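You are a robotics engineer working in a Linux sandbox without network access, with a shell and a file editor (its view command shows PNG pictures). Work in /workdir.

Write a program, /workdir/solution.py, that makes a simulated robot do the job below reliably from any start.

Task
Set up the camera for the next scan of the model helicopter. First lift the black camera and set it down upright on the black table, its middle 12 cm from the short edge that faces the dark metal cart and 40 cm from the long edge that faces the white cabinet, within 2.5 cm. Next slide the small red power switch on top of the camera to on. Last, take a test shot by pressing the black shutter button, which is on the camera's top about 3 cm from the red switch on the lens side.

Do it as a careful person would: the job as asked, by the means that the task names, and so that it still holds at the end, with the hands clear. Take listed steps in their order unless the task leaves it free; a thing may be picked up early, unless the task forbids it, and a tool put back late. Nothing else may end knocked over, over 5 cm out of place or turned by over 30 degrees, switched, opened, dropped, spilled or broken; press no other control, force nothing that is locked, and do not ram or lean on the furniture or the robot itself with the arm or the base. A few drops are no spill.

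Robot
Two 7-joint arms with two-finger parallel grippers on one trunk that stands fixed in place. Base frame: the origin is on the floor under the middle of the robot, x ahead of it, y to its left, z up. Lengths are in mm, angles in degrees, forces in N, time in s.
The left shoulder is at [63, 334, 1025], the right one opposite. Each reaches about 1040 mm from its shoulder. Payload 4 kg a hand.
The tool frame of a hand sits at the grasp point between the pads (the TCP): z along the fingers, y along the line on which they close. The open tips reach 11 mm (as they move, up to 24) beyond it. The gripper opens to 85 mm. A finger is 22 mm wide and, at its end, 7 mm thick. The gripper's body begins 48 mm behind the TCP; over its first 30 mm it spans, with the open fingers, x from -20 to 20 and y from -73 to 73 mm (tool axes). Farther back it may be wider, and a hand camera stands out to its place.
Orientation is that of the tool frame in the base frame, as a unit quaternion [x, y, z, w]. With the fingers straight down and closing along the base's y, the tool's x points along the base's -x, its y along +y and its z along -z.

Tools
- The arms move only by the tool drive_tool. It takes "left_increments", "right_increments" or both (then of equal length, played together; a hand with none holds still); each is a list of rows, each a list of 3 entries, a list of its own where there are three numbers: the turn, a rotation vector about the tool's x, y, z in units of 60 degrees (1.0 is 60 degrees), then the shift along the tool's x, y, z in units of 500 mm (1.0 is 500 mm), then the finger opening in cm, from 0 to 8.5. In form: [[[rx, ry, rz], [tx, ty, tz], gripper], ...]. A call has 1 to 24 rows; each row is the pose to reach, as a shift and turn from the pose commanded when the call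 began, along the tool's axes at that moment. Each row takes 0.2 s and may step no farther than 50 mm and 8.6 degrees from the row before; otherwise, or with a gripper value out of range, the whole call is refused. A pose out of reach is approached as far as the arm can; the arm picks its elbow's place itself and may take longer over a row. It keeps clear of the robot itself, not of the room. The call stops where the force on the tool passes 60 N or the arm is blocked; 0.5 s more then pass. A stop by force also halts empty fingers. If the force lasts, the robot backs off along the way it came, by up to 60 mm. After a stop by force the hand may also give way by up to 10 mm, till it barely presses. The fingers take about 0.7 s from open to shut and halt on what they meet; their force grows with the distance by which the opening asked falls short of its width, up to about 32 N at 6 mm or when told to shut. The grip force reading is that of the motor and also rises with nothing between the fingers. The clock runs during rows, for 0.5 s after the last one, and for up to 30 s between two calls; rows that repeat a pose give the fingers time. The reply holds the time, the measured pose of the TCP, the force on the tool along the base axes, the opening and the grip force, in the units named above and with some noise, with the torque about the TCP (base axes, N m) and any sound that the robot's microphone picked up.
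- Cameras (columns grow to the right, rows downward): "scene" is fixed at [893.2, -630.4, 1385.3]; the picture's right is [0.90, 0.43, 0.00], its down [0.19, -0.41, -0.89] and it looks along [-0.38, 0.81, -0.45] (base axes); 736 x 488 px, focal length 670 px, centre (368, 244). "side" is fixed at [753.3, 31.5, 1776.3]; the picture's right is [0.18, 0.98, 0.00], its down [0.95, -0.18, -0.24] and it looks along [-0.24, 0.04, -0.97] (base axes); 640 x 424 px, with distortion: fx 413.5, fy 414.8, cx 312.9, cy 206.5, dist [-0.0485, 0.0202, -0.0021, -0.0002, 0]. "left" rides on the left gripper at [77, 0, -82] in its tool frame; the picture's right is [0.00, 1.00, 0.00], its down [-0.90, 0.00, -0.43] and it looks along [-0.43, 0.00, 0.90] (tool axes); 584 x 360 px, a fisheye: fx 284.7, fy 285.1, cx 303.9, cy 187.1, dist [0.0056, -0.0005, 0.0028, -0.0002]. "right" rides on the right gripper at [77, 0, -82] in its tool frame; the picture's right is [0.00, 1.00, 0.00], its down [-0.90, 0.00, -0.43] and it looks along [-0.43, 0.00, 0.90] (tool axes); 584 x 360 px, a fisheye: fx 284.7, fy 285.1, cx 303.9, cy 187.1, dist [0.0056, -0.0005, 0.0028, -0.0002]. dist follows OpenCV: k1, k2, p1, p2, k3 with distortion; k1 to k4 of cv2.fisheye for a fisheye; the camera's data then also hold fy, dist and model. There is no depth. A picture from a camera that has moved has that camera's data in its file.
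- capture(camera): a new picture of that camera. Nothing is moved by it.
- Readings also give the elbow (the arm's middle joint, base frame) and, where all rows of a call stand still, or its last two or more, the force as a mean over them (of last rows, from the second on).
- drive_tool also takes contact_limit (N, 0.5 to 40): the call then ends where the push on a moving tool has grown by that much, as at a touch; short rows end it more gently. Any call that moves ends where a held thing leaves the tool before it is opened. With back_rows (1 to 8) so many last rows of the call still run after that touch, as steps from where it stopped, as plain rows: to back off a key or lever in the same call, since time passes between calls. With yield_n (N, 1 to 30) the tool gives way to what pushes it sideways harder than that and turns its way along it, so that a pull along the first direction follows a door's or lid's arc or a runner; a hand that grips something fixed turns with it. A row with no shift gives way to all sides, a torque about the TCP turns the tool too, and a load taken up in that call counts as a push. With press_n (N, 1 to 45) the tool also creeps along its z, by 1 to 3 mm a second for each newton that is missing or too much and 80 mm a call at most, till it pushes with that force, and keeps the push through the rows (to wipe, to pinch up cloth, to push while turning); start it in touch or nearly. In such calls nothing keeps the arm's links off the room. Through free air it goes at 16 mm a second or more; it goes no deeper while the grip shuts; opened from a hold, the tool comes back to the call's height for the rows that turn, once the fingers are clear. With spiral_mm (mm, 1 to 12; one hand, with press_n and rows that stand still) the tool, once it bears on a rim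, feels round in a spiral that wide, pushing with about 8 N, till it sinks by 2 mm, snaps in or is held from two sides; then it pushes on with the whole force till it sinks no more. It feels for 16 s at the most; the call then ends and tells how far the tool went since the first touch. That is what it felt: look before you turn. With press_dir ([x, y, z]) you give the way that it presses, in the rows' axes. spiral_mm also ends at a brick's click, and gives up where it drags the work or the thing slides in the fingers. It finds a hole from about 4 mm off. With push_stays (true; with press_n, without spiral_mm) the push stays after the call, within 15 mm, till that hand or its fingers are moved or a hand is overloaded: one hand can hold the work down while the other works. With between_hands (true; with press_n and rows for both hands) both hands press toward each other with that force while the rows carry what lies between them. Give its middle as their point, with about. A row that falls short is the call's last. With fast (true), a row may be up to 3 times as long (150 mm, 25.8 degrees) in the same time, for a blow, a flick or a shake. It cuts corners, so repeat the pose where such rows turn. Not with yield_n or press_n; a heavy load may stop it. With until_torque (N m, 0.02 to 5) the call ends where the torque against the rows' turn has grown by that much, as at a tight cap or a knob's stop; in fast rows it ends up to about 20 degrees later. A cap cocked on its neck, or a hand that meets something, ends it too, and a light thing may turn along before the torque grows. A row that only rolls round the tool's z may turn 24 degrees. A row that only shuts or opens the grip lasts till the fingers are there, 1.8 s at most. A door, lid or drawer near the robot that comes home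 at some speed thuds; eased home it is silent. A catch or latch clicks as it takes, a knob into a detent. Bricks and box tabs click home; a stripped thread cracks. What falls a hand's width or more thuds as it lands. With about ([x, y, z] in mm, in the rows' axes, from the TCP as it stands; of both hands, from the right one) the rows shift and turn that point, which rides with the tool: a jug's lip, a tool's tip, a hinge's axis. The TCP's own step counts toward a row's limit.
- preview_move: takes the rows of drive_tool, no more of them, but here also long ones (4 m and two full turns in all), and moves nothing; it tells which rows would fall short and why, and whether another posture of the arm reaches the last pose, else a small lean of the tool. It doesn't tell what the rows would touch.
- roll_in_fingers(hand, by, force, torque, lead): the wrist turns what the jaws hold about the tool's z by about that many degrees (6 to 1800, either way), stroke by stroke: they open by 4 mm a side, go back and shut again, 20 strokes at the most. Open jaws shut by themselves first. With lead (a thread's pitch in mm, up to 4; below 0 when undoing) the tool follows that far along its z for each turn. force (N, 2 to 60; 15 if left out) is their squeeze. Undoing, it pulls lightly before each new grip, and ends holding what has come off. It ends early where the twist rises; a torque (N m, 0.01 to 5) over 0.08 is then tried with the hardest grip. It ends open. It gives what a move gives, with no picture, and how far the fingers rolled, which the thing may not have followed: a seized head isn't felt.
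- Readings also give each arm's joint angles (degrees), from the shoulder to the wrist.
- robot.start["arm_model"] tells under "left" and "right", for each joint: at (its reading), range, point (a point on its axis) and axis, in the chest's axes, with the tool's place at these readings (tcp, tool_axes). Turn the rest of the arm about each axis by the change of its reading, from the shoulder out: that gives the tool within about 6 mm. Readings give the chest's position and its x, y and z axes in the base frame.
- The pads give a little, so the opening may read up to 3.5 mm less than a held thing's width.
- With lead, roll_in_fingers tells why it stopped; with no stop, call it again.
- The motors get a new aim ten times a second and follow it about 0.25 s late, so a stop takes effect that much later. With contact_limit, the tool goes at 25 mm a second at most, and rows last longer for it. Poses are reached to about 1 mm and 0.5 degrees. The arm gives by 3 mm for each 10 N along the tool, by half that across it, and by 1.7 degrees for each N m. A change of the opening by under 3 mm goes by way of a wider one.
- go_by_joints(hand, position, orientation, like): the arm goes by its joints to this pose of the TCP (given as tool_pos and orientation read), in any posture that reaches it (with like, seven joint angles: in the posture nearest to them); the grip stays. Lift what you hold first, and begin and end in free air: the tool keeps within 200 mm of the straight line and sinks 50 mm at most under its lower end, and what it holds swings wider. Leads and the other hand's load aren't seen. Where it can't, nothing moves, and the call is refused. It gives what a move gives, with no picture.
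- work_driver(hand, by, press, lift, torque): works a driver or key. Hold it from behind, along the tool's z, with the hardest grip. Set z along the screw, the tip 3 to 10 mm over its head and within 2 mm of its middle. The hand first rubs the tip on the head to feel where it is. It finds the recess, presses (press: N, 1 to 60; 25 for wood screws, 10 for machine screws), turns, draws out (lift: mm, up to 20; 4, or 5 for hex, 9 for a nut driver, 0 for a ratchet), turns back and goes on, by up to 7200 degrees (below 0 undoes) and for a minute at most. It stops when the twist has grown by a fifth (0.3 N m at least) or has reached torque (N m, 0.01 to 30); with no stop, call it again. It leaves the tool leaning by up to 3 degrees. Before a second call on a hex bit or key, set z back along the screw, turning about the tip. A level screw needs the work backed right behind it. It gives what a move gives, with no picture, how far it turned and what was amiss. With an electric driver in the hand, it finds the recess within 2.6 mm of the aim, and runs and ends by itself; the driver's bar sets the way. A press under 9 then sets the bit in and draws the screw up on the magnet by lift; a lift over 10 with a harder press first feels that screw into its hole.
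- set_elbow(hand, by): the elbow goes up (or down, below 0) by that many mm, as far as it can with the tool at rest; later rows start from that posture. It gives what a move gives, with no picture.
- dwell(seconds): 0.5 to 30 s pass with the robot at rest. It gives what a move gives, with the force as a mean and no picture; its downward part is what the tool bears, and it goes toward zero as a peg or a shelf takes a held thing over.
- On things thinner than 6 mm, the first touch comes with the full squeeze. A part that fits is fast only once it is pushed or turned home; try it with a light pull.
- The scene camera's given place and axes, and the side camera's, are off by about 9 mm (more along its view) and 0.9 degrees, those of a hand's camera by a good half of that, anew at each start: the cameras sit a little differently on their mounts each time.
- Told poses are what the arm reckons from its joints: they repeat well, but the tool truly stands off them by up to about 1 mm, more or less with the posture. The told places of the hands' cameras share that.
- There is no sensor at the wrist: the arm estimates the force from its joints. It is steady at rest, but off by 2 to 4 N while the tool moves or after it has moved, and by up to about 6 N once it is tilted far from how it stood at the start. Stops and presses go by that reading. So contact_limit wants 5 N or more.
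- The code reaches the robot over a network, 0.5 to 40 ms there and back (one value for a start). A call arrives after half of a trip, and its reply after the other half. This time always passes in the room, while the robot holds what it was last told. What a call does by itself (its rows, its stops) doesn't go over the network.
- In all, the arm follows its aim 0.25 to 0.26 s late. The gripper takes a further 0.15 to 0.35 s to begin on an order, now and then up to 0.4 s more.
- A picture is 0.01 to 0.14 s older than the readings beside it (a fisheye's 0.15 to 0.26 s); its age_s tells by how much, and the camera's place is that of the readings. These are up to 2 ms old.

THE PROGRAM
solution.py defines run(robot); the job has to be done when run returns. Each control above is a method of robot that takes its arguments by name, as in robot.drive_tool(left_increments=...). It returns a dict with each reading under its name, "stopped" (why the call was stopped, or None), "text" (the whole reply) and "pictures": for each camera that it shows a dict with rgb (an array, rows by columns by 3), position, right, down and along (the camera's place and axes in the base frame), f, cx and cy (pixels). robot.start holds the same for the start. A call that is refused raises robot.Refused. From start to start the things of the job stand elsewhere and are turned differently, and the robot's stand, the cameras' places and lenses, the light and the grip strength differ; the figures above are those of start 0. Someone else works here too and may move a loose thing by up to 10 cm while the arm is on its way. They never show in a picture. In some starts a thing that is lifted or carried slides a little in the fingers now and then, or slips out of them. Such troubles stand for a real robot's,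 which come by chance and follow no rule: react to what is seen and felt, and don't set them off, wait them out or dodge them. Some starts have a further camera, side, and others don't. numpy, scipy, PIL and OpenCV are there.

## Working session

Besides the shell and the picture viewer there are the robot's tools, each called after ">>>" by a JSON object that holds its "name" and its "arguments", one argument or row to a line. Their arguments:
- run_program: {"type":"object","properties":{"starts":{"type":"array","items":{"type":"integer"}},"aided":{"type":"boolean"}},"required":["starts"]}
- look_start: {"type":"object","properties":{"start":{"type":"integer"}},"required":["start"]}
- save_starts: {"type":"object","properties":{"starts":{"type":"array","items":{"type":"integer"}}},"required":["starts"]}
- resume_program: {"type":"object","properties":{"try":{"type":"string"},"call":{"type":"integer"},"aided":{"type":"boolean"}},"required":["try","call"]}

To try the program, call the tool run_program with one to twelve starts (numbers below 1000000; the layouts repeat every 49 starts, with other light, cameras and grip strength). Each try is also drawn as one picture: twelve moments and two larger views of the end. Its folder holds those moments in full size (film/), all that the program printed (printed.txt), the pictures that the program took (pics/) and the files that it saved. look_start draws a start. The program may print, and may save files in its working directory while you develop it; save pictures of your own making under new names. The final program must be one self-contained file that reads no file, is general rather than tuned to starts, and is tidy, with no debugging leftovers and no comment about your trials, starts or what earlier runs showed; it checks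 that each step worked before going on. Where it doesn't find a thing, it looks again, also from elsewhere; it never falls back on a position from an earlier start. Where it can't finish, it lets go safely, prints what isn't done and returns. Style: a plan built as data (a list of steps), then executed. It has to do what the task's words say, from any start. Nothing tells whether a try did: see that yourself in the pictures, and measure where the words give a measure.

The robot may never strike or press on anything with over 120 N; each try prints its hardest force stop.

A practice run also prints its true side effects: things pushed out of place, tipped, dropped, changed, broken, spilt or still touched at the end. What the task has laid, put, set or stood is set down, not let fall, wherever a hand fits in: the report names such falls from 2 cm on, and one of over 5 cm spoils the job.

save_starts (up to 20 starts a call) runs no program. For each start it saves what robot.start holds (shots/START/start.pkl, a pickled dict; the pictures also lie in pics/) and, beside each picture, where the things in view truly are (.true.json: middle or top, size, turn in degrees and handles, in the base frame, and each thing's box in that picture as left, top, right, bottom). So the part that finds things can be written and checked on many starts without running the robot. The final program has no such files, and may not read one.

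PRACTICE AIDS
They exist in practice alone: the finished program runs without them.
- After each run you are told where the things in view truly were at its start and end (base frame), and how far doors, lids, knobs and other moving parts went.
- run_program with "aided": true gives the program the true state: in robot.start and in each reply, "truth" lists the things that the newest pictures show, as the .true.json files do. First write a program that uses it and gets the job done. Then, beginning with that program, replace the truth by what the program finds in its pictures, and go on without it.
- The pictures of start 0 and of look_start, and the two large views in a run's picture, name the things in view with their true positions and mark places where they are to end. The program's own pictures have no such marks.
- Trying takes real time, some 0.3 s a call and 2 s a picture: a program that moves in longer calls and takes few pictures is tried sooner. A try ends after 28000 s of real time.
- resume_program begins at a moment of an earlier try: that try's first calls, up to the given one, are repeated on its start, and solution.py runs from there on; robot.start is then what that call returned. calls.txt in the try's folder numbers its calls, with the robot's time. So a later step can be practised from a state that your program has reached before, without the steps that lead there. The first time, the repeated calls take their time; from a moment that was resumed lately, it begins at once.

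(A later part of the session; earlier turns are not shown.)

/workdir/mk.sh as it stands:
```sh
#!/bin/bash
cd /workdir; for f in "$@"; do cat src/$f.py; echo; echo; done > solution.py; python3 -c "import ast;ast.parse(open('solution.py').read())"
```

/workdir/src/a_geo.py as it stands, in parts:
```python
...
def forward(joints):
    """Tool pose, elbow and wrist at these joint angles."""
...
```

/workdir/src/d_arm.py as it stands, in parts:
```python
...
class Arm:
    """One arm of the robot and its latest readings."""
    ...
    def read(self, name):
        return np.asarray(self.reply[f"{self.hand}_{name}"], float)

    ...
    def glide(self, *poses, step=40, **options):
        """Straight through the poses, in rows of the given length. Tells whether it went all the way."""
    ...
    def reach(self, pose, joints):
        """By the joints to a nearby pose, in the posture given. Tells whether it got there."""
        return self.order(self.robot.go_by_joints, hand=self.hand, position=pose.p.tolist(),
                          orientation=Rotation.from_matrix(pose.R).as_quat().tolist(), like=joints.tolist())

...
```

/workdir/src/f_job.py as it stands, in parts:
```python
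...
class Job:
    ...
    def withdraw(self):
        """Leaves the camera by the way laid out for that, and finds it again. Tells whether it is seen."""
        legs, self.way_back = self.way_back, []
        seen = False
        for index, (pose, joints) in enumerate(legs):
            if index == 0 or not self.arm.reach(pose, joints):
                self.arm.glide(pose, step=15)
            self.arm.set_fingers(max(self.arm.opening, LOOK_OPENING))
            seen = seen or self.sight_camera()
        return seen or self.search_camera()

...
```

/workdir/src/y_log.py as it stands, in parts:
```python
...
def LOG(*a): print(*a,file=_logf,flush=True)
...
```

>>> {"name": "run_program", "arguments": {
  "starts": [17,12,26,24],
  "aided": true
}}

```text
start 17: the program ran to its end; ended at 295 s after 204 calls; force stops 0; side effects: none; picture: runs/017_start17/film.png
truly, at the start (base frame, mm): camera middle [634.0, -7.0, 804.0], turned -104.0 degrees; black table top [818.0, 835.0, 750.0], turned -90.0 degrees; camera power switch middle [691.0, 2.0, 843.0], slid to 0.0 (shut 0.0, open 10.0); shutter button middle [656.0, 9.0, 839.0], slid to -0.0 (shut 0.0, open 2.0); lens flap middle [558.0, -4.0, 900.0], turned to 170.0 degrees (shut 0.0, open 170.0); battery lid middle [673.0, 37.0, 827.0], turned to -0.0 degrees (shut 0.0, open 110.0); battery lid latch middle [672.0, 61.0, 806.0], slid to 0.0 (shut 0.0, open 14.0); zoom ring middle [607.0, -15.0, 800.0], turned to 0.0 degrees (shut 0.0, open 70.0)
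truly, at the end (base frame, mm): camera middle [828.0, -32.0, 804.0], turned 63.0 degrees; black table top [818.0, 835.0, 750.0], turned -90.0 degrees; camera power switch middle [780.0, -33.0, 843.0], slid to 10.0 (shut 0.0, open 10.0); shutter button middle [803.0, -43.0, 839.0], slid to -0.0 (shut 0.0, open 2.0); lens flap middle [902.0, -54.0, 899.0], turned to 169.9 degrees (shut 0.0, open 170.0); battery lid middle [780.0, -66.0, 827.0], turned to -0.0 degrees (shut 0.0, open 110.0); mode dial middle [816.0, 35.0, 844.0], turned to 0.0 degrees (shut 0.0, open 120.0); battery lid latch middle [776.0, -90.0, 806.0], slid to 0.0 (shut 0.0, open 14.0); zoom ring middle [857.0, -31.0, 800.0], turned to 0.0 degrees (shut 0.0, open 70.0); upper rotor middle [845.0, 285.0, 944.0], turned to 0.0 degrees (shut 0.0, open 360.0); lower rotor middle [841.0, 287.0, 913.0], turned to -0.0 degrees (shut 0.0, open 360.0); model helicopter middle [835.0, 290.0, 886.0], turned -78.0 degrees; rotor switch middle [860.0, 300.0, 885.0], slid to 0.0 (shut 0.0, open 12.0); tape strip middle [530.0, 424.0, 750.0], turned -90.0 degrees; large rock middle [637.0, 408.0, 800.0], turned -110.0 degrees; tape strip middle [613.0, 517.0, 750.0], turned 0.0 degrees
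truly, parts that move: camera power switch slides from 0 (shut) to 10 (open) mm: 0 at the start, 0 to 10 on the way, 10 at the end; shutter button slides from 0 (shut) to 2 (open) mm: -0 at the start, -0 to 1.5 on the way, -0 at the end; lens flap turns from 0 (shut) to 170 (open) degrees: 170 at the start, 169.8 to 170 on the way, 169.9 at the end; battery lid turns from 0 (shut) to 110 (open) degrees: -0 at the start, -0 to -0 on the way, -0 at the end; battery lid latch slides from 0 (shut) to 14 (open) mm: 0 at the start, 0 to 0 on the way, 0 at the end; zoom ring turns from 0 (shut) to 70 (open) degrees: 0 at the start, 0 to 0 on the way, 0 at the end; mode dial turns from 0 (shut) to 120 (open) degrees: 0 at the start, 0 to 0 on the way, 0 at the end; upper rotor turns from 0 (shut) to 360 (open) degrees: 0 at the start, 0 to 0 on the way, 0 at the end
Done: move the left arm out of the way.
Done: find the table.
Done: measure the table's edges.
Done: find the helicopter and its rotor blade.
nudges [((55, 80), -115, (-47, 5), -1)]
MOVE from [232.1 141. ] 168 (((55, 80), -115, (-47, 5), -1), array([267.5, 172.3]), 108, 9, [0, 0, 0, 0, 0, 0, 0, 0, 0])
MOVE from [273.3 180.9] 108 ((-1, 60), array([230.,  72.]), 153, 5, [18, 18, 38, 38, 18])
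MOVE from [229.3  71.9] 154 ((-1, 15), array([150.,  72.]), -35, 15, [38, 38, 38, 38, 38, 38, 38, 38, 38, 38, 38, 38, 38, 38, 18])
MOVE from [147.9  72.4] -34 ((1, 78), array([427.7, 117. ]), -27, 11, [38, 38, 38, 38, 18, 18, 18, 18, 18, 18, 18])
Done: lift the camera and set it down at its place.
Done: slide the power switch to on.
Done: press the shutter button.
Done: take the hand away and check the result.

start 12: the program ran to its end; ended at 185 s after 137 calls; force stops 0; side effects: none; picture: runs/017_start12/film.png
truly, at the start (base frame, mm): camera middle [565.0, -3.0, 804.0], turned -64.0 degrees; black table top [818.0, 835.0, 750.0], turned -90.0 degrees; camera power switch middle [603.0, 41.0, 843.0], slid to 0.0 (shut 0.0, open 10.0); shutter button middle [572.0, 24.0, 839.0], slid to -0.0 (shut 0.0, open 2.0); lens flap middle [504.0, -48.0, 900.0], turned to 170.0 degrees (shut 0.0, open 170.0); battery lid middle [567.0, 56.0, 827.0], turned to -0.0 degrees (shut 0.0, open 110.0); battery lid latch middle [551.0, 74.0, 806.0], slid to 0.0 (shut 0.0, open 14.0); mode dial middle [626.0, -34.0, 844.0], turned to 0.0 degrees (shut 0.0, open 120.0); zoom ring middle [549.0, -26.0, 800.0], turned to 0.0 degrees (shut 0.0, open 70.0); tape strip middle [530.0, 424.0, 750.0], turned -90.0 degrees; large rock middle [637.0, 408.0, 800.0], turned -110.0 degrees
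truly, at the end (base frame, mm): camera middle [831.0, -31.0, 804.0], turned 62.0 degrees; black table top [818.0, 835.0, 750.0], turned -90.0 degrees; camera power switch middle [783.0, -31.0, 843.0], slid to 10.0 (shut 0.0, open 10.0); shutter button middle [807.0, -42.0, 839.0], slid to -0.0 (shut 0.0, open 2.0); lens flap middle [905.0, -54.0, 899.0], turned to 169.9 degrees (shut 0.0, open 170.0); battery lid middle [783.0, -65.0, 827.0], turned to -0.0 degrees (shut 0.0, open 110.0); mode dial middle [820.0, 36.0, 844.0], turned to 0.0 degrees (shut 0.0, open 120.0); battery lid latch middle [778.0, -88.0, 806.0], slid to 0.0 (shut 0.0, open 14.0); zoom ring middle [860.0, -30.0, 800.0], turned to 0.0 degrees (shut 0.0, open 70.0); upper rotor middle [845.0, 285.0, 944.0], turned to 0.0 degrees (shut 0.0, open 360.0); lower rotor middle [841.0, 287.0, 913.0], turned to -0.0 degrees (shut 0.0, open 360.0); tape strip middle [530.0, 424.0, 750.0], turned -90.0 degrees; model helicopter middle [835.0, 290.0, 886.0], turned -78.0 degrees; large rock middle [637.0, 408.0, 800.0], turned -110.0 degrees; rotor switch middle [860.0, 300.0, 885.0], slid to 0.0 (shut 0.0, open 12.0); tape strip middle [613.0, 517.0, 750.0], turned 0.0 degrees
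truly, parts that move: camera power switch slides from 0 (shut) to 10 (open) mm: 0 at the start, 0 to 10 on the way, 10 at the end; shutter button slides from 0 (shut) to 2 (open) mm: -0 at the start, -0 to 1.5 on the way, -0 at the end; lens flap turns from 0 (shut) to 170 (open) degrees: 170 at the start, 169.9 to 170 on the way, 169.9 at the end; battery lid turns from 0 (shut) to 110 (open) degrees: -0 at the start, -0 to -0 on the way, -0 at the end; battery lid latch slides from 0 (shut) to 14 (open) mm: 0 at the start, 0 to 0 on the way, 0 at the end; mode dial turns from 0 (shut) to 120 (open) degrees: 0 at the start, 0 to 0 on the way, 0 at the end; zoom ring turns from 0 (shut) to 70 (open) degrees: 0 at the start, 0 to 0 on the way, 0 at the end; upper rotor turns from 0 (shut) to 360 (open) degrees: 0 at the start, 0 to 0 on the way, 0 at the end
Done: move the left arm out of the way.
Done: find the table.
Done: measure the table's edges.
Done: find the helicopter and its rotor blade.
nudges [((55, -52), 140, (-47, 5), 1)]
MOVE from [164.8 146.8] -155 (((55, -52), 140, (-47, 5), 1), array([200.5, 115.9]), -95, 9, [0, 0, 0, 0, 0, 0, 0, 0, 0])
MOVE from [210.8 111.4] -99 ((1, 78), array([430.9, 117. ]), -27, 10, [18, 18, 18, 18, 18, 18, 18, 38, 38, 18])
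Done: lift the camera and set it down at its place.
Done: slide the power switch to on.
Done: press the shutter button.
Done: take the hand away and check the result.

start 26: the program ran to its end; ended at 216 s after 152 calls; force stops 0; side effects: none; picture: runs/017_start26/film.png
truly, at the start (base frame, mm): camera middle [555.0, 54.0, 804.0], turned -29.0 degrees; black table top [868.0, 935.0, 750.0], turned -90.0 degrees; camera power switch middle [561.0, 111.0, 843.0], slid to 0.0 (shut 0.0, open 10.0); shutter button middle [545.0, 79.0, 839.0], slid to -0.0 (shut 0.0, open 2.0); lens flap middle [531.0, -19.0, 900.0], turned to 170.0 degrees (shut 0.0, open 170.0); battery lid middle [523.0, 103.0, 827.0], turned to -0.0 degrees (shut 0.0, open 110.0); zoom ring middle [555.0, 25.0, 800.0], turned to 0.0 degrees (shut 0.0, open 70.0); battery lid latch middle [499.0, 108.0, 806.0], slid to 0.0 (shut 0.0, open 14.0); mode dial middle [622.0, 64.0, 844.0], turned to 0.0 degrees (shut 0.0, open 120.0)
truly, at the end (base frame, mm): camera middle [881.0, 68.0, 804.0], turned 56.0 degrees; black table top [868.0, 935.0, 750.0], turned -90.0 degrees; camera power switch middle [833.0, 73.0, 843.0], slid to 10.0 (shut 0.0, open 10.0); shutter button middle [856.0, 60.0, 839.0], slid to -0.0 (shut 0.0, open 2.0); lens flap middle [952.0, 37.0, 899.0], turned to 169.9 degrees (shut 0.0, open 170.0); battery lid middle [830.0, 39.0, 827.0], turned to -0.0 degrees (shut 0.0, open 110.0); mode dial middle [877.0, 135.0, 844.0], turned to 0.0 degrees (shut 0.0, open 120.0); battery lid latch middle [822.0, 16.0, 806.0], slid to 0.0 (shut 0.0, open 14.0); zoom ring middle [910.0, 65.0, 800.0], turned to 0.0 degrees (shut 0.0, open 70.0);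 upper rotor middle [895.0, 385.0, 944.0], turned to 0.0 degrees (shut 0.0, open 360.0); lower rotor middle [891.0, 387.0, 913.0], turned to -0.0 degrees (shut 0.0, open 360.0); model helicopter middle [885.0, 390.0, 886.0], turned -78.0 degrees; rotor switch middle [910.0, 400.0, 885.0], slid to 0.0 (shut 0.0, open 12.0)
truly, parts that move: camera power switch slides from 0 (shut) to 10 (open) mm: 0 at the start, 0 to 10 on the way, 10 at the end; shutter button slides from 0 (shut) to 2 (open) mm: -0 at the start, -0 to 1.5 on the way, -0 at the end; lens flap turns from 0 (shut) to 170 (open) degrees: 170 at the start, 169.9 to 170 on the way, 169.9 at the end; battery lid turns from 0 (shut) to 110 (open) degrees: -0 at the start, -0 to -0 on the way, -0 at the end; zoom ring turns from 0 (shut) to 70 (open) degrees: 0 at the start, 0 to 0 on the way, 0 at the end; battery lid latch slides from 0 (shut) to 14 (open) mm: 0 at the start, 0 to 0 on the way, 0 at the end; mode dial turns from 0 (shut) to 120 (open) degrees: 0 at the start, 0 to 0 on the way, 0 at the end; upper rotor turns from 0 (shut) to 360 (open) degrees: 0 at the start, 0 to 0 on the way, 0 at the end
Done: move the left arm out of the way.
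Done: find the table.
Done: measure the table's edges.
Done: find the helicopter and its rotor blade.
nudges [((55, -52), 140, (-47, 5), 1), ((55, -52), 115, (-47, 5), 1)]
MOVE from [103.8 102.9] -120 (((55, -52), 140, (-47, 5), 1), array([150.8,  97.9]), -60, 9, [0, 0, 0, 0, 0, 0, 0, 0, 0])
MOVE from [160.  103.8] -64 ((1, 78), array([431.4, 117. ]), -34, 11, [38, 38, 38, 18, 18, 18, 18, 18, 18, 18, 18])
MOVE from [160.4 104.2] -63 ((1, 78), array([431.4, 117. ]), -34, 11, [38, 38, 38, 18, 18, 18, 18, 18, 18, 18, 18])
Done: lift the camera and set it down at its place.
Done: slide the power switch to on.
Done: press the shutter button.
Done: take the hand away and check the result.

start 24: the program ran to its end; ended at 263 s after 186 calls; force stops 0; side effects: none; picture: runs/017_start24/film.png
truly, at the start (base frame, mm): camera middle [578.0, 16.0, 804.0], turned -97.0 degrees; black table top [817.0, 935.0, 750.0], turned -90.0 degrees; camera power switch middle [634.0, 32.0, 843.0], slid to 0.0 (shut 0.0, open 10.0); shutter button middle [598.0, 35.0, 839.0], slid to -0.0 (shut 0.0, open 2.0); lens flap middle [502.0, 11.0, 900.0], turned to 170.0 degrees (shut 0.0, open 170.0); battery lid middle [612.0, 65.0, 827.0], turned to -0.0 degrees (shut 0.0, open 110.0); mode dial middle [613.0, -43.0, 844.0], turned to 0.0 degrees (shut 0.0, open 120.0); battery lid latch middle [608.0, 88.0, 806.0], slid to 0.0 (shut 0.0, open 14.0); zoom ring middle [552.0, 5.0, 800.0], turned to 0.0 degrees (shut 0.0, open 70.0)
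truly, at the end (base frame, mm): camera middle [830.0, 68.0, 804.0], turned 62.0 degrees; black table top [817.0, 935.0, 750.0], turned -90.0 degrees; camera power switch middle [782.0, 68.0, 843.0], slid to 10.0 (shut 0.0, open 10.0); shutter button middle [805.0, 57.0, 839.0], slid to -0.0 (shut 0.0, open 2.0); lens flap middle [903.0, 44.0, 899.0], turned to 169.7 degrees (shut 0.0, open 170.0); battery lid middle [781.0, 35.0, 827.0], turned to -0.0 degrees (shut 0.0, open 110.0); mode dial middle [820.0, 135.0, 844.0], turned to 0.0 degrees (shut 0.0, open 120.0); battery lid latch middle [776.0, 11.0, 806.0], slid to 0.0 (shut 0.0, open 14.0); zoom ring middle [859.0, 68.0, 800.0], turned to 0.1 degrees (shut 0.0, open 70.0); upper rotor middle [845.0, 385.0, 944.0], turned to 0.0 degrees (shut 0.0, open 360.0); lower rotor middle [841.0, 387.0, 913.0], turned to -0.0 degrees (shut 0.0, open 360.0); tape strip middle [529.0, 525.0, 750.0], turned -90.0 degrees; large rock middle [637.0, 508.0, 800.0], turned -110.0 degrees; model helicopter middle [835.0, 390.0, 886.0], turned -78.0 degrees; rotor switch middle [860.0, 400.0, 885.0], slid to 0.0 (shut 0.0, open 12.0); tape strip middle [613.0, 617.0, 750.0], turned 0.0 degrees
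truly, parts that move: camera power switch slides from 0 (shut) to 10 (open) mm: 0 at the start, 0 to 10 on the way, 10 at the end; shutter button slides from 0 (shut) to 2 (open) mm: -0 at the start, -0 to 1.5 on the way, -0 at the end; lens flap turns from 0 (shut) to 170 (open) degrees: 170 at the start, 169.7 to 170 on the way, 169.7 at the end; battery lid turns from 0 (shut) to 110 (open) degrees: -0 at the start, -0 to -0 on the way, -0 at the end; mode dial turns from 0 (shut) to 120 (open) degrees: 0 at the start, 0 to 0 on the way, 0 at the end; battery lid latch slides from 0 (shut) to 14 (open) mm: 0 at the start, 0 to 0 on the way, 0 at the end; zoom ring turns from 0 (shut) to 70 (open) degrees: 0 at the start, 0 to 0.1 on the way, 0.1 at the end; upper rotor turns from 0 (shut) to 360 (open) degrees: 0 at the start, 0 to 0 on the way, 0 at the end
Done: move the left arm out of the way.
Done: find the table.
Done: measure the table's edges.
Done: find the helicopter and its rotor blade.
nudges [((55, 80), -115, (-47, 5), -1)]
MOVE from [176.7  63.8] 174 (((55, 80), -115, (-47, 5), -1), array([208.5,  98.8]), 114, 9, [0, 0, 0, 0, 0, 0, 0, 0, 0])
MOVE from [213.  106.7] 114 ((1, 0), array([110.,  72.]), -35, 12, [38, 38, 38, 38, 38, 38, 38, 38, 38, 38, 38, 18])
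MOVE from [213.1 106.4] 114 ((1, 0), array([110.,  72.]), -35, 12, [38, 38, 38, 38, 38, 38, 38, 38, 38, 38, 38, 18])
MOVE from [110.7  73.1] -35 ((1, 60), array([429.7, 117. ]), -27, 12, [38, 38, 38, 38, 38, 18, 18, 18, 18, 18, 18, 18])
Done: lift the camera and set it down at its place.
Done: slide the power switch to on.
Done: press the shutter button.
Done: take the hand away and check the result.
```

```bash
cd /workdir && for s in 26 24; do echo == $s; awk '/^MOVE/{n++} n==2' runs/017_start$s/log.txt | cut -c1-230 | head -30; done; echo; awk '/^MOVE/{n++} n==1' runs/017_start26/log.txt | cut -c1-200 | head -30
```

```text
== 26
MOVE from [160.  103.8] -64 ((1, 78), array([431.4, 117. ]), -34, 11, [38, 38, 38, 18, 18, 18, 18, 18, 18, 18, 18])
t78.0 glide True [ 572.4  -88.9 1000. ] err  F [ 3.1 -0.8  0.7] w 76.3 g 0.0 q [ 18.  32.  27.  96. 109. -72. -60.]  
t80.5 reach True [ 530.8   91.1 1077. ] err [-0.1  0.7  0.1] F [ 3.6 -0.6  0. ] w 76.3 g 0.0 q [ 17.  40.   4. 104.  74. -78. -31.] dq 2 
t80.5 reach False [ 530.8   91.1 1077. ] err [-18.1 -41.7 -62.9] F [ 3.6 -0.6  0. ] w 76.3 g 0.0 q [ 17.  40.   4. 104.  74. -78. -31.] dq 34 
sight 12 False [610.5  54.9 -64.1] False score 0 ERR 
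t82.9 glide True [ 530.8   90.9 1077.1] err  F [ 3.4 -1.   0.2] w 85.1 g 0.0 q [ 17.  40.   4. 104.  74. -78. -31.]  
t85.3 reach True [ 682.7   86.  1063.7] err [ 0.4 -0.3 -0.4] F [ 4.5 -2.5 -1.7] w 85.1 g 0.1 q [ 21.  38.   2.  96.  58. -44. -27.] dq 1 
t87.8 reach True [ 754.1   38.7 1057.6] err [0.2 0.3 0.3] F [ 1.8 -0.3 -1.5] w 85.1 g 0.0 q [ 25.  36.  -0.  88.  40. -10. -23.] dq 2 
t90.2 reach True [ 716.     7.2 1032.6] err [-0.6  0.4  0. ] F [ 2.  -1.8 -3.3] w 85.1 g 0.0 q [ 31.  34.  -0.  80.  24.  24. -23.] dq 1 
t92.6 reach True [ 579.9   21.4 1020.1] err [-0.5  0.3  0.1] F [2.6 0.  0.4] w 85.1 g 0.0 q [ 36.  32.  -2.  72.   8.  58. -20.] dq 2 
sight 13 True [610.9  55.3 -63.2] False score 0 ERR [ 0.1 -0.3  0.4]
== 24
MOVE from [213.  106.7] 114 ((1, 0), array([110.,  72.]), -35, 12, [38, 38, 38, 38, 38, 38, 38, 38, 38, 38, 38, 18])
t86.9 glide True [447.9  69.3 999.9] err  F [-0.4 -0.3  0.1] w 76.4 g 0.0 q [ 41.  34. -43. 102. -99. -73.  59.]  
t89.9 reach True [ 453.2  354.4 1227.3] err [ 0.3 -0.1 -0.9] F [-0.2 -3.4  3.3] w 76.4 g 0.0 q [ 37.  34. -45.  82. -62. -28.  83.] dq 1 
t89.9 reach False [ 453.2  354.4 1227.3] err [  93.3  -42.8 -143.5] F [-0.2 -3.4  3.3] w 76.4 g 0.0 q [ 37.  34. -45.  82. -62. -28.  83.] dq 44 
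sight 12 False [612.8  58.6 113.9] False score 0 ERR 
t92.3 glide True [ 453.2  354.2 1228.1] err  F [ 0.4 -1.8  2.8] w 85.1 g 0.0 q [ 37.  34. -45.  81. -62. -28.  83.]  
t94.3 reach True [ 580.1  196.7 1113.7] err [ 0.1  0.1 -0.2] F [ 0.  -0.8  2.2] w 85.1 g 0.0 q [ 21.  42. -61.  80. -89. -53. 101.] dq 3 
t96.5 reach True [ 530.    21.7 1020.3] err [0.1 0.  0.3] F [-0.4  0.1  0.7] w 85.1 g 0.1 q [   3.   49.  -81.   79. -114.  -80.  120.] dq 3 
sight 13 True [612.9  58.4 114.3] False score 0 ERR [1.7 1.5 0.7]

MOVE from [103.8 102.9] -120 (((55, -52), 140, (-47, 5), 1), array([150.8,  97.9]), -60, 9, [0, 0, 0, 0, 0, 0, 0, 0, 0])
t38.8 glide True [ 620.6  -98.7 1019.7] err  F [ 3.4  0.2 -1.8] w 60.5 g 0.1 q [-40.  48. -60. 106. -62.  19. 121.]  
t41.2 reach True [ 527.1   19.8 1062. ] err [-0.5 -0.5  0.1] F [ 3.3 -1.8 -2.8] w 60.5 g 0.1 q [ -1.  17. -44. 116. -72. -10.  87.] dq 4 
t43.5 reach True [ 420.8    9.7 1000.5] err [ 0.2 -0.4  0.5] F [ 2.5 -3.  -1.2] w 60.5 g 0.1 q [ 32.  15. -36. 126. -87. -40.  59.] dq 1 
sight 8 True [ 554.9   53.2 -117.7] False score 0 ERR [ 1.  -0.   1.2]
t46.5 reach True [420.   10.3 935.3] err [-0.6  0.2 -0.6] F [ 1.  -0.5 -1.9] w 60.5 g 0.1 q [ 34.  27. -37. 131. -71. -49.  40.] dq 2 
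sight 9 True [ 555.1   53.5 -118.3] False score 0 ERR [0.4 0.1 0.5]
t49.4 reach True [420.5  10.2 871.4] err [-0.1  0.1 -0.3] F [ 2.4 -2.1 -2.1] w 60.5 g 0.1 q [ 44.  36. -24. 135. -57. -53.  23.] dq 2 
sight 10 True [ 554.8   53.6 -119.2] False score 0 ERR [ 0.1  0.  -0.4]
t52.4 glide True [420.7  10.3 871.9] err  F [ 2.3 -2.  -2.1] w 0.0 g 30.4 q [ 44.  36. -24. 135. -57. -53.  23.]  
t55.9 glide True [464.7  24.1 813.9] err [ 0.  -0.2 -0.1] F [ 1.6 -1.  -2.5] w 0.0 g 30.7 q [ 41.  47. -21. 129. -45. -55.  19.]  
t63.5 glide True [603.9 -41.  814.4] err [-0.1  0.6  0.4] F [ 0.3 -1.2  1.5] w 0.0 g 31.3 q [-28.  88. -83.  83.  50.  46.  52.]  
t65.0 glide True [580.5 -43.  814.4] err [ 0.2 -0.2  0. ] F [1.7 1.1 2.3] w 0.0 g 30.5 q [-30.  87. -82.  89.  51.  42.  50.]  
t66.5 glide True [573.2 -88.5 871.8] err [0.8 0.2 0.1] F [ 3.5 -0.2  0.3] w 0.0 g 30.8 q [-38.  78. -82.  99.  52.  36.  37.]  
t68.1 glide True [572.8 -88.6 871.3] err  F [ 4.3 -0.6  1.3] w 60.5 g 0.1 q [-38.  78. -82.  99.  52.  35.  37.]  
sight 11 True [610.5  54.9 -64.1] False score 0 ERR [-0.1 -0.5 -0.5]
t75.4 reach True [572.7 -88.7 936.2] err [ 0.3 -0.   0.3] F [ 3.  -0.7 -0.1] w 60.5 g 0.1 q [ 15.  38.  22. 100. 105. -67. -51.] dq 2 
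t76.6 reach True [ 572.2  -88.9 1000.2] err [-0.2 -0.2  0.2] F [ 2.8 -0.5  0.3] w 60.5 g 0.1 q [ 18.  32.  27.  96. 109. -71. -60.] dq 1 
```

```bash
cd /workdir && grep -n -i "refus" runs/017_start26/calls.txt runs/017_start24/calls.txt | cut -c1-600; grep -c "reach False" runs/01[4-7]*/log.txt; sed -n 1,6p runs/017_start26/calls.txt | cut -c1-300
```

```text
runs/014_start1/log.txt:0
runs/014_start16/log.txt:1
runs/015_start0/log.txt:0
runs/015_start10/log.txt:0
runs/015_start13/log.txt:1
runs/015_start26/log.txt:0
runs/015_start5/log.txt:0
runs/015_start8/log.txt:0
runs/016_start56/log.txt:0
runs/016_start58/log.txt:0
runs/016_start68/log.txt:1
runs/016_start70/log.txt:0
runs/016_start72/log.txt:0
runs/016_start77/log.txt:0
runs/017_start12/log.txt:0
runs/017_start17/log.txt:0
runs/017_start24/log.txt:1
runs/017_start26/log.txt:1
1 2.7 s drive_tool
2 3.8 s dwell
3 3.8 s capture
4 7.2 s go_by_joints
5 8.2 s dwell
6 8.2 s capture
```

```bash
cd /workdir && grep -h -B1 "reach False" runs/014_start16/log.txt runs/015_start13/log.txt runs/016_start68/log.txt | cut -c1-400; python3 - <<'EOF'
import sys
sys.argv=['x']
exec(open('/workdir/p2.py').read().split("if __name__")[0])
for q0,tgt in (([17,40,4,104,74,-78,-31],[530.8+18.1,91.1+41.7,1077+62.9]),):
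    print(forward(np.array(q0,float))[0])
EOF
```

```text
t121.8 reach True [553.1  -9.  877.7] err [-0.2  0.4  0. ] F [-4.7  0.7 -9.2] w 56.0 q [-25.  65. -63. 122.  -8. -26.  71.] dq 3 
t123.8 reach False [590.7 -11.2 879.1] err [ 0.5 -0.3  1.4] F [-3.5  0.1  1.1] w 0.0 q [-26.  66. -62. 113.  -6. -15.  72.] dq 5 ['stopped (right hand): the held thing left the tool; the commanded pose is now the measured one']
--
t61.0 glide True [654.8   8.9 895.8] err [ 0.4 -0.1 -1.3] F [-0.9  1.3 -9.5] w 56.0 q [  31.   53.  -31.   76. -101.  -67.   68.]  
t63.0 reach False [627.  -12.8 898.8] err [0.7 0.7 1.7] F [-1.6  0.8 -0.1] w 0.0 q [ 29.  49. -32.  86. -99. -65.  62.] dq 1 ['stopped (right hand): the held thing left the tool; the commanded pose is now the measured one']
--
t73.6 reach True [638.2  63.2 873.4] err [-0.4  0.6  0.4] F [-0.6  0.8 -7.4] w 55.9 g 19.6 q [ 11.  60. -11. 107.  42. -62.  -2.] dq 1 
t76.1 reach False [635.7  55.4 874.2] err [0.2 1.1 1.2] F [-1.6  0.3  2.7] w 0.0 g 14.9 q [  1.  63. -18.  97.  69. -55. -13.] dq 1 ['stopped (right hand): the held thing left the tool; the commanded pose is now the measured one']
Pose(p=array([ 533.4,   90.1, 1077.6]), R=array([[-0.1,  1. ,  0.1],
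       [ 0.1, -0.1,  1. ],
       [ 1. ,  0.1, -0.1]]))
```

```bash
cd /workdir && python3 - <<'EOF'
def sub(path, old, new):
    s=open(path).read()
    assert s.count(old)==1, (path, old, s.count(old))
    open(path,'w').write(s.replace(old,new))
sub('src/f_job.py','''            if index == 0 or not self.arm.reach(pose, joints):
                self.arm.glide(pose, step=15)
''','''            as_planned = index > 0 and np.abs(joints - self.arm.joints).max() < 45
            if not (as_planned and self.arm.reach(pose, joints)):
                self.arm.glide(pose, step=15)
''')
open('src/y_log.py','a').write('''
def _order(self, control, **arguments):
    try:
        self.reply = control(**arguments)
    except self.robot.Refused as e:
        LOG('REFUSED',e,{k:np.round(v,2) for k,v in arguments.items() if k in('position','like')}); print('REFUSED',e)
        return False
    return not self.reply["stopped"]
Arm.order=_order
''')
EOF
./mk.sh head a_geo b_things c_plan d_arm e1_picture e2_table e3_things f_job x_nudge y_log
```

```text
(no output)
```

>>> {"name": "run_program", "arguments": {
  "starts": [26,24],
  "aided": true
}}

```text
start 26: the program ran to its end; ended at 190 s after 139 calls; force stops 0; side effects: none; picture: runs/018_start26/film.png
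truly, at the start (base frame, mm): camera middle [555.0, 54.0, 804.0], turned -29.0 degrees; black table top [868.0, 935.0, 750.0], turned -90.0 degrees; camera power switch middle [561.0, 111.0, 843.0], slid to 0.0 (shut 0.0, open 10.0); shutter button middle [545.0, 79.0, 839.0], slid to -0.0 (shut 0.0, open 2.0); lens flap middle [531.0, -19.0, 900.0], turned to 170.0 degrees (shut 0.0, open 170.0); battery lid middle [523.0, 103.0, 827.0], turned to -0.0 degrees (shut 0.0, open 110.0); zoom ring middle [555.0, 25.0, 800.0], turned to 0.0 degrees (shut 0.0, open 70.0); battery lid latch middle [499.0, 108.0, 806.0], slid to 0.0 (shut 0.0, open 14.0); mode dial middle [622.0, 64.0, 844.0], turned to 0.0 degrees (shut 0.0, open 120.0)
truly, at the end (base frame, mm): camera middle [883.0, 68.0, 804.0], turned 56.0 degrees; black table top [868.0, 935.0, 750.0], turned -90.0 degrees; camera power switch middle [835.0, 74.0, 843.0], slid to 10.0 (shut 0.0, open 10.0); shutter button middle [858.0, 60.0, 839.0], slid to -0.0 (shut 0.0, open 2.0); lens flap middle [954.0, 38.0, 899.0], turned to 169.9 degrees (shut 0.0, open 170.0); battery lid middle [832.0, 40.0, 827.0], turned to -0.0 degrees (shut 0.0, open 110.0); mode dial middle [880.0, 136.0, 844.0], turned to 0.0 degrees (shut 0.0, open 120.0); battery lid latch middle [824.0, 17.0, 806.0], slid to 0.0 (shut 0.0, open 14.0); zoom ring middle [912.0, 66.0, 800.0], turned to -0.0 degrees (shut 0.0, open 70.0); upper rotor middle [895.0, 385.0, 944.0], turned to 0.0 degrees (shut 0.0, open 360.0); lower rotor middle [891.0, 387.0, 913.0], turned to -0.0 degrees (shut 0.0, open 360.0); model helicopter middle [885.0, 390.0, 886.0], turned -78.0 degrees; rotor switch middle [910.0, 400.0, 885.0], slid to 0.0 (shut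 0.0, open 12.0)
truly, parts that move: camera power switch slides from 0 (shut) to 10 (open) mm: 0 at the start, 0 to 10 on the way, 10 at the end; shutter button slides from 0 (shut) to 2 (open) mm: -0 at the start, -0 to 1.5 on the way, -0 at the end; lens flap turns from 0 (shut) to 170 (open) degrees: 170 at the start, 169.9 to 170 on the way, 169.9 at the end; battery lid turns from 0 (shut) to 110 (open) degrees: -0 at the start, -0 to -0 on the way, -0 at the end; zoom ring turns from 0 (shut) to 70 (open) degrees: 0 at the start, 0 to 0 on the way, -0 at the end; battery lid latch slides from 0 (shut) to 14 (open) mm: 0 at the start, 0 to 0 on the way, 0 at the end; mode dial turns from 0 (shut) to 120 (open) degrees: 0 at the start, 0 to 0 on the way, 0 at the end; upper rotor turns from 0 (shut) to 360 (open) degrees: 0 at the start, 0 to 0 on the way, 0 at the end
Done: move the left arm out of the way.
Done: find the table.
Done: measure the table's edges.
Done: find the helicopter and its rotor blade.
nudges [((55, -52), 140, (-47, 5), 1), ((55, -52), 115, (-47, 5), 1)]
MOVE from [104.2 102.6] -120 (((55, -52), 140, (-47, 5), 1), array([151.3,  97.9]), -60, 9, [0, 0, 0, 0, 0, 0, 0, 0, 0])
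MOVE from [161.7 100.8] -64 ((1, 78), array([431.6, 117. ]), -34, 11, [38, 38, 38, 18, 18, 18, 18, 18, 18, 18, 18])
Done: lift the camera and set it down at its place.
Done: slide the power switch to on.
Done: press the shutter button.
Done: take the hand away and check the result.

start 24: the program ran to its end; ended at 270 s after 188 calls; force stops 0; side effects: none; picture: runs/018_start24/film.png
truly, at the start (base frame, mm): camera middle [578.0, 16.0, 804.0], turned -97.0 degrees; black table top [817.0, 935.0, 750.0], turned -90.0 degrees; camera power switch middle [634.0, 32.0, 843.0], slid to 0.0 (shut 0.0, open 10.0); shutter button middle [598.0, 35.0, 839.0], slid to -0.0 (shut 0.0, open 2.0); lens flap middle [502.0, 11.0, 900.0], turned to 170.0 degrees (shut 0.0, open 170.0); battery lid middle [612.0, 65.0, 827.0], turned to -0.0 degrees (shut 0.0, open 110.0); mode dial middle [613.0, -43.0, 844.0], turned to 0.0 degrees (shut 0.0, open 120.0); battery lid latch middle [608.0, 88.0, 806.0], slid to 0.0 (shut 0.0, open 14.0); zoom ring middle [552.0, 5.0, 800.0], turned to 0.0 degrees (shut 0.0, open 70.0)
truly, at the end (base frame, mm): camera middle [831.0, 69.0, 804.0], turned 62.0 degrees; black table top [817.0, 935.0, 750.0], turned -90.0 degrees; camera power switch middle [783.0, 69.0, 843.0], slid to 10.0 (shut 0.0, open 10.0); shutter button middle [807.0, 59.0, 839.0], slid to -0.0 (shut 0.0, open 2.0); lens flap middle [905.0, 47.0, 899.0], turned to 169.9 degrees (shut 0.0, open 170.0); battery lid middle [783.0, 36.0, 827.0], turned to -0.0 degrees (shut 0.0, open 110.0); mode dial middle [820.0, 136.0, 844.0], turned to 0.0 degrees (shut 0.0, open 120.0); battery lid latch middle [778.0, 12.0, 806.0], slid to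 0.0 (shut 0.0, open 14.0); zoom ring middle [860.0, 70.0, 800.0], turned to 0.0 degrees (shut 0.0, open 70.0); upper rotor middle [845.0, 385.0, 944.0], turned to 0.0 degrees (shut 0.0, open 360.0); lower rotor middle [841.0, 387.0, 913.0], turned to -0.0 degrees (shut 0.0, open 360.0); tape strip middle [529.0, 525.0, 750.0], turned -90.0 degrees; large rock middle [637.0, 508.0, 800.0], turned -110.0 degrees; model helicopter middle [835.0, 390.0, 886.0], turned -78.0 degrees; rotor switch middle [860.0, 400.0, 885.0], slid to 0.0 (shut 0.0, open 12.0); tape strip middle [613.0, 617.0, 750.0], turned 0.0 degrees
truly, parts that move: camera power switch slides from 0 (shut) to 10 (open) mm: 0 at the start, 0 to 10 on the way, 10 at the end; shutter button slides from 0 (shut) to 2 (open) mm: -0 at the start, -0 to 1.5 on the way, -0 at the end; lens flap turns from 0 (shut) to 170 (open) degrees: 170 at the start, 169.9 to 170 on the way, 169.9 at the end; battery lid turns from 0 (shut) to 110 (open) degrees: -0 at the start, -0 to -0 on the way, -0 at the end; mode dial turns from 0 (shut) to 120 (open) degrees: 0 at the start, 0 to 0 on the way, 0 at the end; battery lid latch slides from 0 (shut) to 14 (open) mm: 0 at the start, 0 to 0 on the way, 0 at the end; zoom ring turns from 0 (shut) to 70 (open) degrees: 0 at the start, 0 to 0 on the way, 0 at the end; upper rotor turns from 0 (shut) to 360 (open) degrees: 0 at the start, 0 to 0 on the way, 0 at the end
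Done: move the left arm out of the way.
Done: find the table.
Done: measure the table's edges.
Done: find the helicopter and its rotor blade.
nudges [((55, 80), -115, (-47, 5), -1)]
MOVE from [176.5  64.4] 173 (((55, 80), -115, (-47, 5), -1), array([208.8,  98.9]), 113, 9, [0, 0, 0, 0, 0, 0, 0, 0, 0])
MOVE from [128.5 -79.3] -8 ((1, 78), array([429.6, 117. ]), -34, 11, [38, 38, 38, 38, 38, 38, 18, 18, 18, 18, 18])
The camera is not where it was seen before.
MOVE from [214.2 106.6] 113 ((1, 0), array([110.,  72.]), -35, 12, [38, 38, 38, 38, 38, 38, 38, 38, 38, 38, 38, 18])
MOVE from [110.3  73.3] -36 ((1, 60), array([429.6, 117. ]), -27, 12, [38, 38, 38, 38, 38, 18, 18, 18, 18, 18, 18, 18])
Done: lift the camera and set it down at its place.
Done: slide the power switch to on.
Done: press the shutter button.
Done: take the hand away and check the result.
```

```bash
cd /workdir; awk '/^MOVE/{n++} n>=1&&n<=2' runs/018_start24/log.txt | cut -c1-200; ls runs/018_start24/pics | head -40 | tr '\n' ' '; cat dv.py; cat o8.py | head -60
```

```text
MOVE from [176.5  64.4] 173 (((55, 80), -115, (-47, 5), -1), array([208.8,  98.9]), 113, 9, [0, 0, 0, 0, 0, 0, 0, 0, 0])
t38.4 glide True [ 570.6  -98.  1019.9] err  F [-1.  -0.2  4.6] w 60.4 g 0.0 q [-47.  52. -73. 115. -60.   8. 122.]  
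t40.2 reach True [ 719.5 -156.3 1213.3] err [0.3 0.2 0.8] F [-0.6 -1.7  1.3] w 60.4 g 0.0 q [-45.  39. -72.  93. -54.   8. 118.] dq 6 
t42.6 reach True [ 743.5 -187.2 1150. ] err [ 0.1 -0.1  0.2] F [-1.6 -0.6 -0.3] w 60.4 g 0.0 q [-36.  33. -58.  96. -44.  -1. 103.] dq 17 
t46.0 reach True [ 756.4 -201.2 1169. ] err [ 0.3  0.2 -0.1] F [ 0.  -0.9  0.1] w 60.4 g 0.0 q [-26.  26. -42.  99.   8. -11.  46.] dq 5 
t48.5 reach True [ 736.7 -169.9 1212.3] err [-0.2 -0.1 -0.4] F [-0.5 -3.2  0. ] w 60.4 g 0.0 q [-17.  20. -29. 102.  34. -20.  15.] dq 1 
t51.0 reach True [ 679.6 -120.4 1223.2] err [0.1 0.  0.2] F [-1.6 -0.4  0.1] w 60.4 g 0.1 q [ -8.  14. -16. 104.  67. -30. -22.] dq 1 
t53.5 reach True [ 597.  -105.8 1182.5] err [-0.  -0.2  0.1] F [-1.  -0.9 -1.3] w 60.0 g 0.1 q [  2.   8.  -1. 107.  98. -40. -57.] dq 1 
t55.1 reach True [ 478.1 -112.4 1000. ] err [-0.2 -0.2  0. ] F [ 0.  -0.8  0.5] w 60.4 g 0.0 q [  2.  12.  -2. 127.  98. -39. -57.] dq 2 
sight 8 True [576.8  16.3 173.1] False score 0 ERR [ 1.7 -0.3  0.1]
t58.1 reach True [ 477.8 -112.2  935.4] err [-0.5 -0.  -0.5] F [ 1.1 -1.6  2.1] w 60.0 g 0.2 q [  1.  22.  -2. 132.  81. -39. -35.] dq 2 
sight 9 True [576.7  15.7 172.9] False score 0 ERR [ 1.6  0.4 -0.1]
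t61.1 reach True [ 477.6 -112.1  871.3] err [-0.7  0.1 -0.4] F [-0.2 -0.4  2.5] w 60.4 g 0.0 q [  1.  33.  -2. 135.  64. -43. -14.] dq 2 
sight 10 True [576.7  15.4 173.5] False score 0 ERR [1.9 0.6 0.5]
t63.8 glide True [ 477.5 -112.2  871.7] err  F [ 0.5 -0.1  2.1] w 0.0 g 35.4 q [  1.  33.  -2. 135.  65. -43. -14.]  
t67.3 glide True [503.9 -74.2 814.1] err [0.9 0.  0.1] F [ 0.5 -3.1  2.8] w 0.0 g 35.0 q [  8.  44.  -2. 130.  52. -45.  -5.]  
t75.3 glide True [507.6  91.3 813.9] err [ 0.  -0.3 -0.1] F [-1.4  0.5 -0.4] w 0.0 g 35.7 q [  72.   54.   10.   92. -113.  -45.   47.]  
t76.8 glide True [494.4  70.4 813.7] err [-0.   0.4 -0.2] F [0.5 2.  1.9] w 0.0 g 35.3 q [  73.   52.   11.   98. -110.  -43.   43.]  
t78.4 glide True [448.4  72.4 871.8] err [-0.1  0.7  0.1] F [-0.3  0.8 -0.2] w 0.0 g 35.1 q [  78.   41.   12.  109. -104.  -40.   43.]  
t79.9 glide True [448.5  71.3 872.4] err  F [-2.1  1.1 -1.6] w 60.4 g 0.1 q [  78.   41.   12.  109. -104.  -40.   43.]  
sight 11 True [ 529.  -127.8   -7.7] True score 0 ERR [-129.3  199.4 -121. ]
t82.8 glide True [448.6  71.3 935.9] err [ 0.1 -0.4  0. ] F [-1.4  0.2 -0.7] w 60.4 g 0.0 q [  75.   33.    8.  106. -111.  -45.   56.]  
t84.3 glide True [ 448.7   72.  1000. ] err [0.2 0.3 0. ] F [ 0.  -0.4 -1.1] w 60.4 g 0.1 q [  74.   27.    6.  102. -117.  -51.   67.]  
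MOVE from [128.5 -79.3] -8 ((1, 78), array([429.6, 117. ]), -34, 11, [38, 38, 38, 38, 38, 38, 18, 18, 18, 18, 18])
t86.0 glide True [448.7  72.2 999.6] err  F [-0.7  0.6  0.6] w 76.4 g 0.1 q [  74.   28.    6.  102. -117.  -51.   67.]  
t88.7 reach True [ 611.9    1.8 1096.5] err [ 0.1  0.1 -0.2] F [-1.6 -0.4  0. ] w 76.4 g 0.1 q [ 57.  30.   4. 104. -79. -56.  51.] dq 0 
t91.3 reach True [ 702.9  -37.6 1177.4] err [-0.3 -0.8 -0.1] F [-1.5 -1.3  2. ] w 76.4 g 0.0 q [ 41.  32.   2. 106. -41. -61.  35.] dq 1 
t93.9 reach True [ 733.3  -50.3 1202.2] err [-0.3 -0.  -0.1] F [-1.3 -1.9  0.2] w 76.4 g 0.0 q [ 24.  34.   0. 108.  -3. -66.  19.] dq 1 
t96.5 reach True [ 707.8  -65.3 1162.6] err [ 0.1  0.1 -0.3] F [-0.6 -2.6  1.4] w 76.4 g 0.1 q [  7.  36.  -2. 110.  35. -72.   3.] dq 2 
t99.1 reach True [ 623.2 -107.4 1082.8] err [ 0.1 -0.3  0.1] F [ 1.1 -0.3  3.2] w 76.4 g 0.1 q [-12.  38.  -7. 111.  73. -75. -12.] dq 1 
t101.7 reach True [ 481.9 -185.3  999.7] err [-0.1 -0.6 -0.3] F [-0.8 -1.9  2.4] w 76.4 g 0.0 q [-28.  41.  -8. 113. 110. -81. -27.] dq 0 
sight 12 True [614.1  58.5 113.3] False score 0 ERR [0.5 0.6 0. ]
sight 13 True [614.1  58.5 113.4] False score 0 ERR [0.6 0.7 0.1]
000_left.json 000_left.png 000_right.json 000_right.png 000_scene.json 000_scene.png 000_side.json 000_side.png 003_right.json 003_right.png 008_right.json 008_right.png 015_right.json 015_right.png 019_right.json 019_right.png 024_right.json 024_right.png 028_right.json 028_right.png 031_right.json 031_right.png 034_right.json 034_right.png 047_right.json 047_right.png 051_right.json 051_right.png 054_right.json 054_right.png 066_right.json 066_right.png 081_right.json 081_right.png 083_right.json 083_right.png 094_right.json 094_right.png 097_right.json 097_right.png # offline harness
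import numpy as np, json, cv2, pickle, glob, os, re
def build(*parts):
    g={}
    for p in parts: exec(compile(open(f'/workdir/src/{p}.py').read(),p,'exec'),g)
    return g
np.set_printoptions(precision=1, suppress=True, linewidth=200)
import vis
from scipy.spatial.transform import Rotation as Rot
class FakeArm:
    def __init__(s,G,p,q,w): s.pose=G['Pose'](np.array(p,float),Rot.from_quat(q).as_matrix()); s.width=w
def start_pics(G,n):
    st=pickle.load(open(f'shots/{n}/start.pkl','rb'))
    return [G['Picture'](st['pictures'][h],FakeArm(G,st[h+'_tool_pos'],st[h+'_orientation'],st[h+'_gripper_width']),np.zeros(6)) for h in ('right','left')]
def true_table(n):
    for f in glob.glob(f'shots/{n%49}/pics/*.true.json'):
        for t in json.load(open(f))['things']:
            if t['name']=='black table': return t['top'][0]-417.5,t['top'][1]-985
def run_pics(G,run):
    L=json.load(open(f'{run}/looks.json')); F=[f for f in sorted(glob.glob(f'{run}/pics/*_right.png')) if '000_' not in f]
    out=[]
    for f in F:
        d=vis.load(f); k=int(np.argmin([np.linalg.norm(np.array(l['pos'])-d['position'])+0.01*abs(i-len(out)) for i,l in enumerate(L)])); l=L[k]
        p=G['Picture'](d,FakeArm(G,l['tool'],l['quat'],l['width']),np.zeros(6)); p.file=f; p.truth=l; p.raw=d['rgb']; out.append(p)
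    return out
from dv import *
import sys,time
G=build('head','a_geo','b_things','e1_picture','e2_table','e3_things'); D=G['DEBUG']; Spot=G['Spot']
runs=sys.argv[1:] or sorted(glob.glob('runs/015_start*'))+['runs/014_start1','runs/014_start16']
data=[(r,run_pics(G,r)) for r in runs]
for x,z in ((11,-37.6),(11,-38.4),(10.4,-37.6),(11.6,-37.6)):
  G['PAD_CORNER']=np.array([x,1.55,z]); A=[]
  for run,P in data:
    n=int(run.split('start')[1]); p0=start_pics(G,n)[0]
    for p in P: p.put_right(np.zeros(6))
    c=G['find_corner'](p0); S=P[:7] if '014' in run else P[1:7]; T,dep,m=G['fit_table'](S,c,G['find_depth'](S,c)); E=[]
    for p in P[-8:-1]:
        p.put_right(m); r=G['find_camera'](p)
        if r: cc=Spot(*p.truth['camera']); E.append(np.r_[(cc.local(r[0].point(G['BUTTON']))-G['BUTTON'])[:2],G['wrap'](r[0].yaw-cc.yaw)])
    A.append(np.r_[np.median(E,0),dep])
  A=np.array(A); print(x,z,'mean',A.mean(0),'sd',A.std(0).round(2).tolist()); print(A.T)
```

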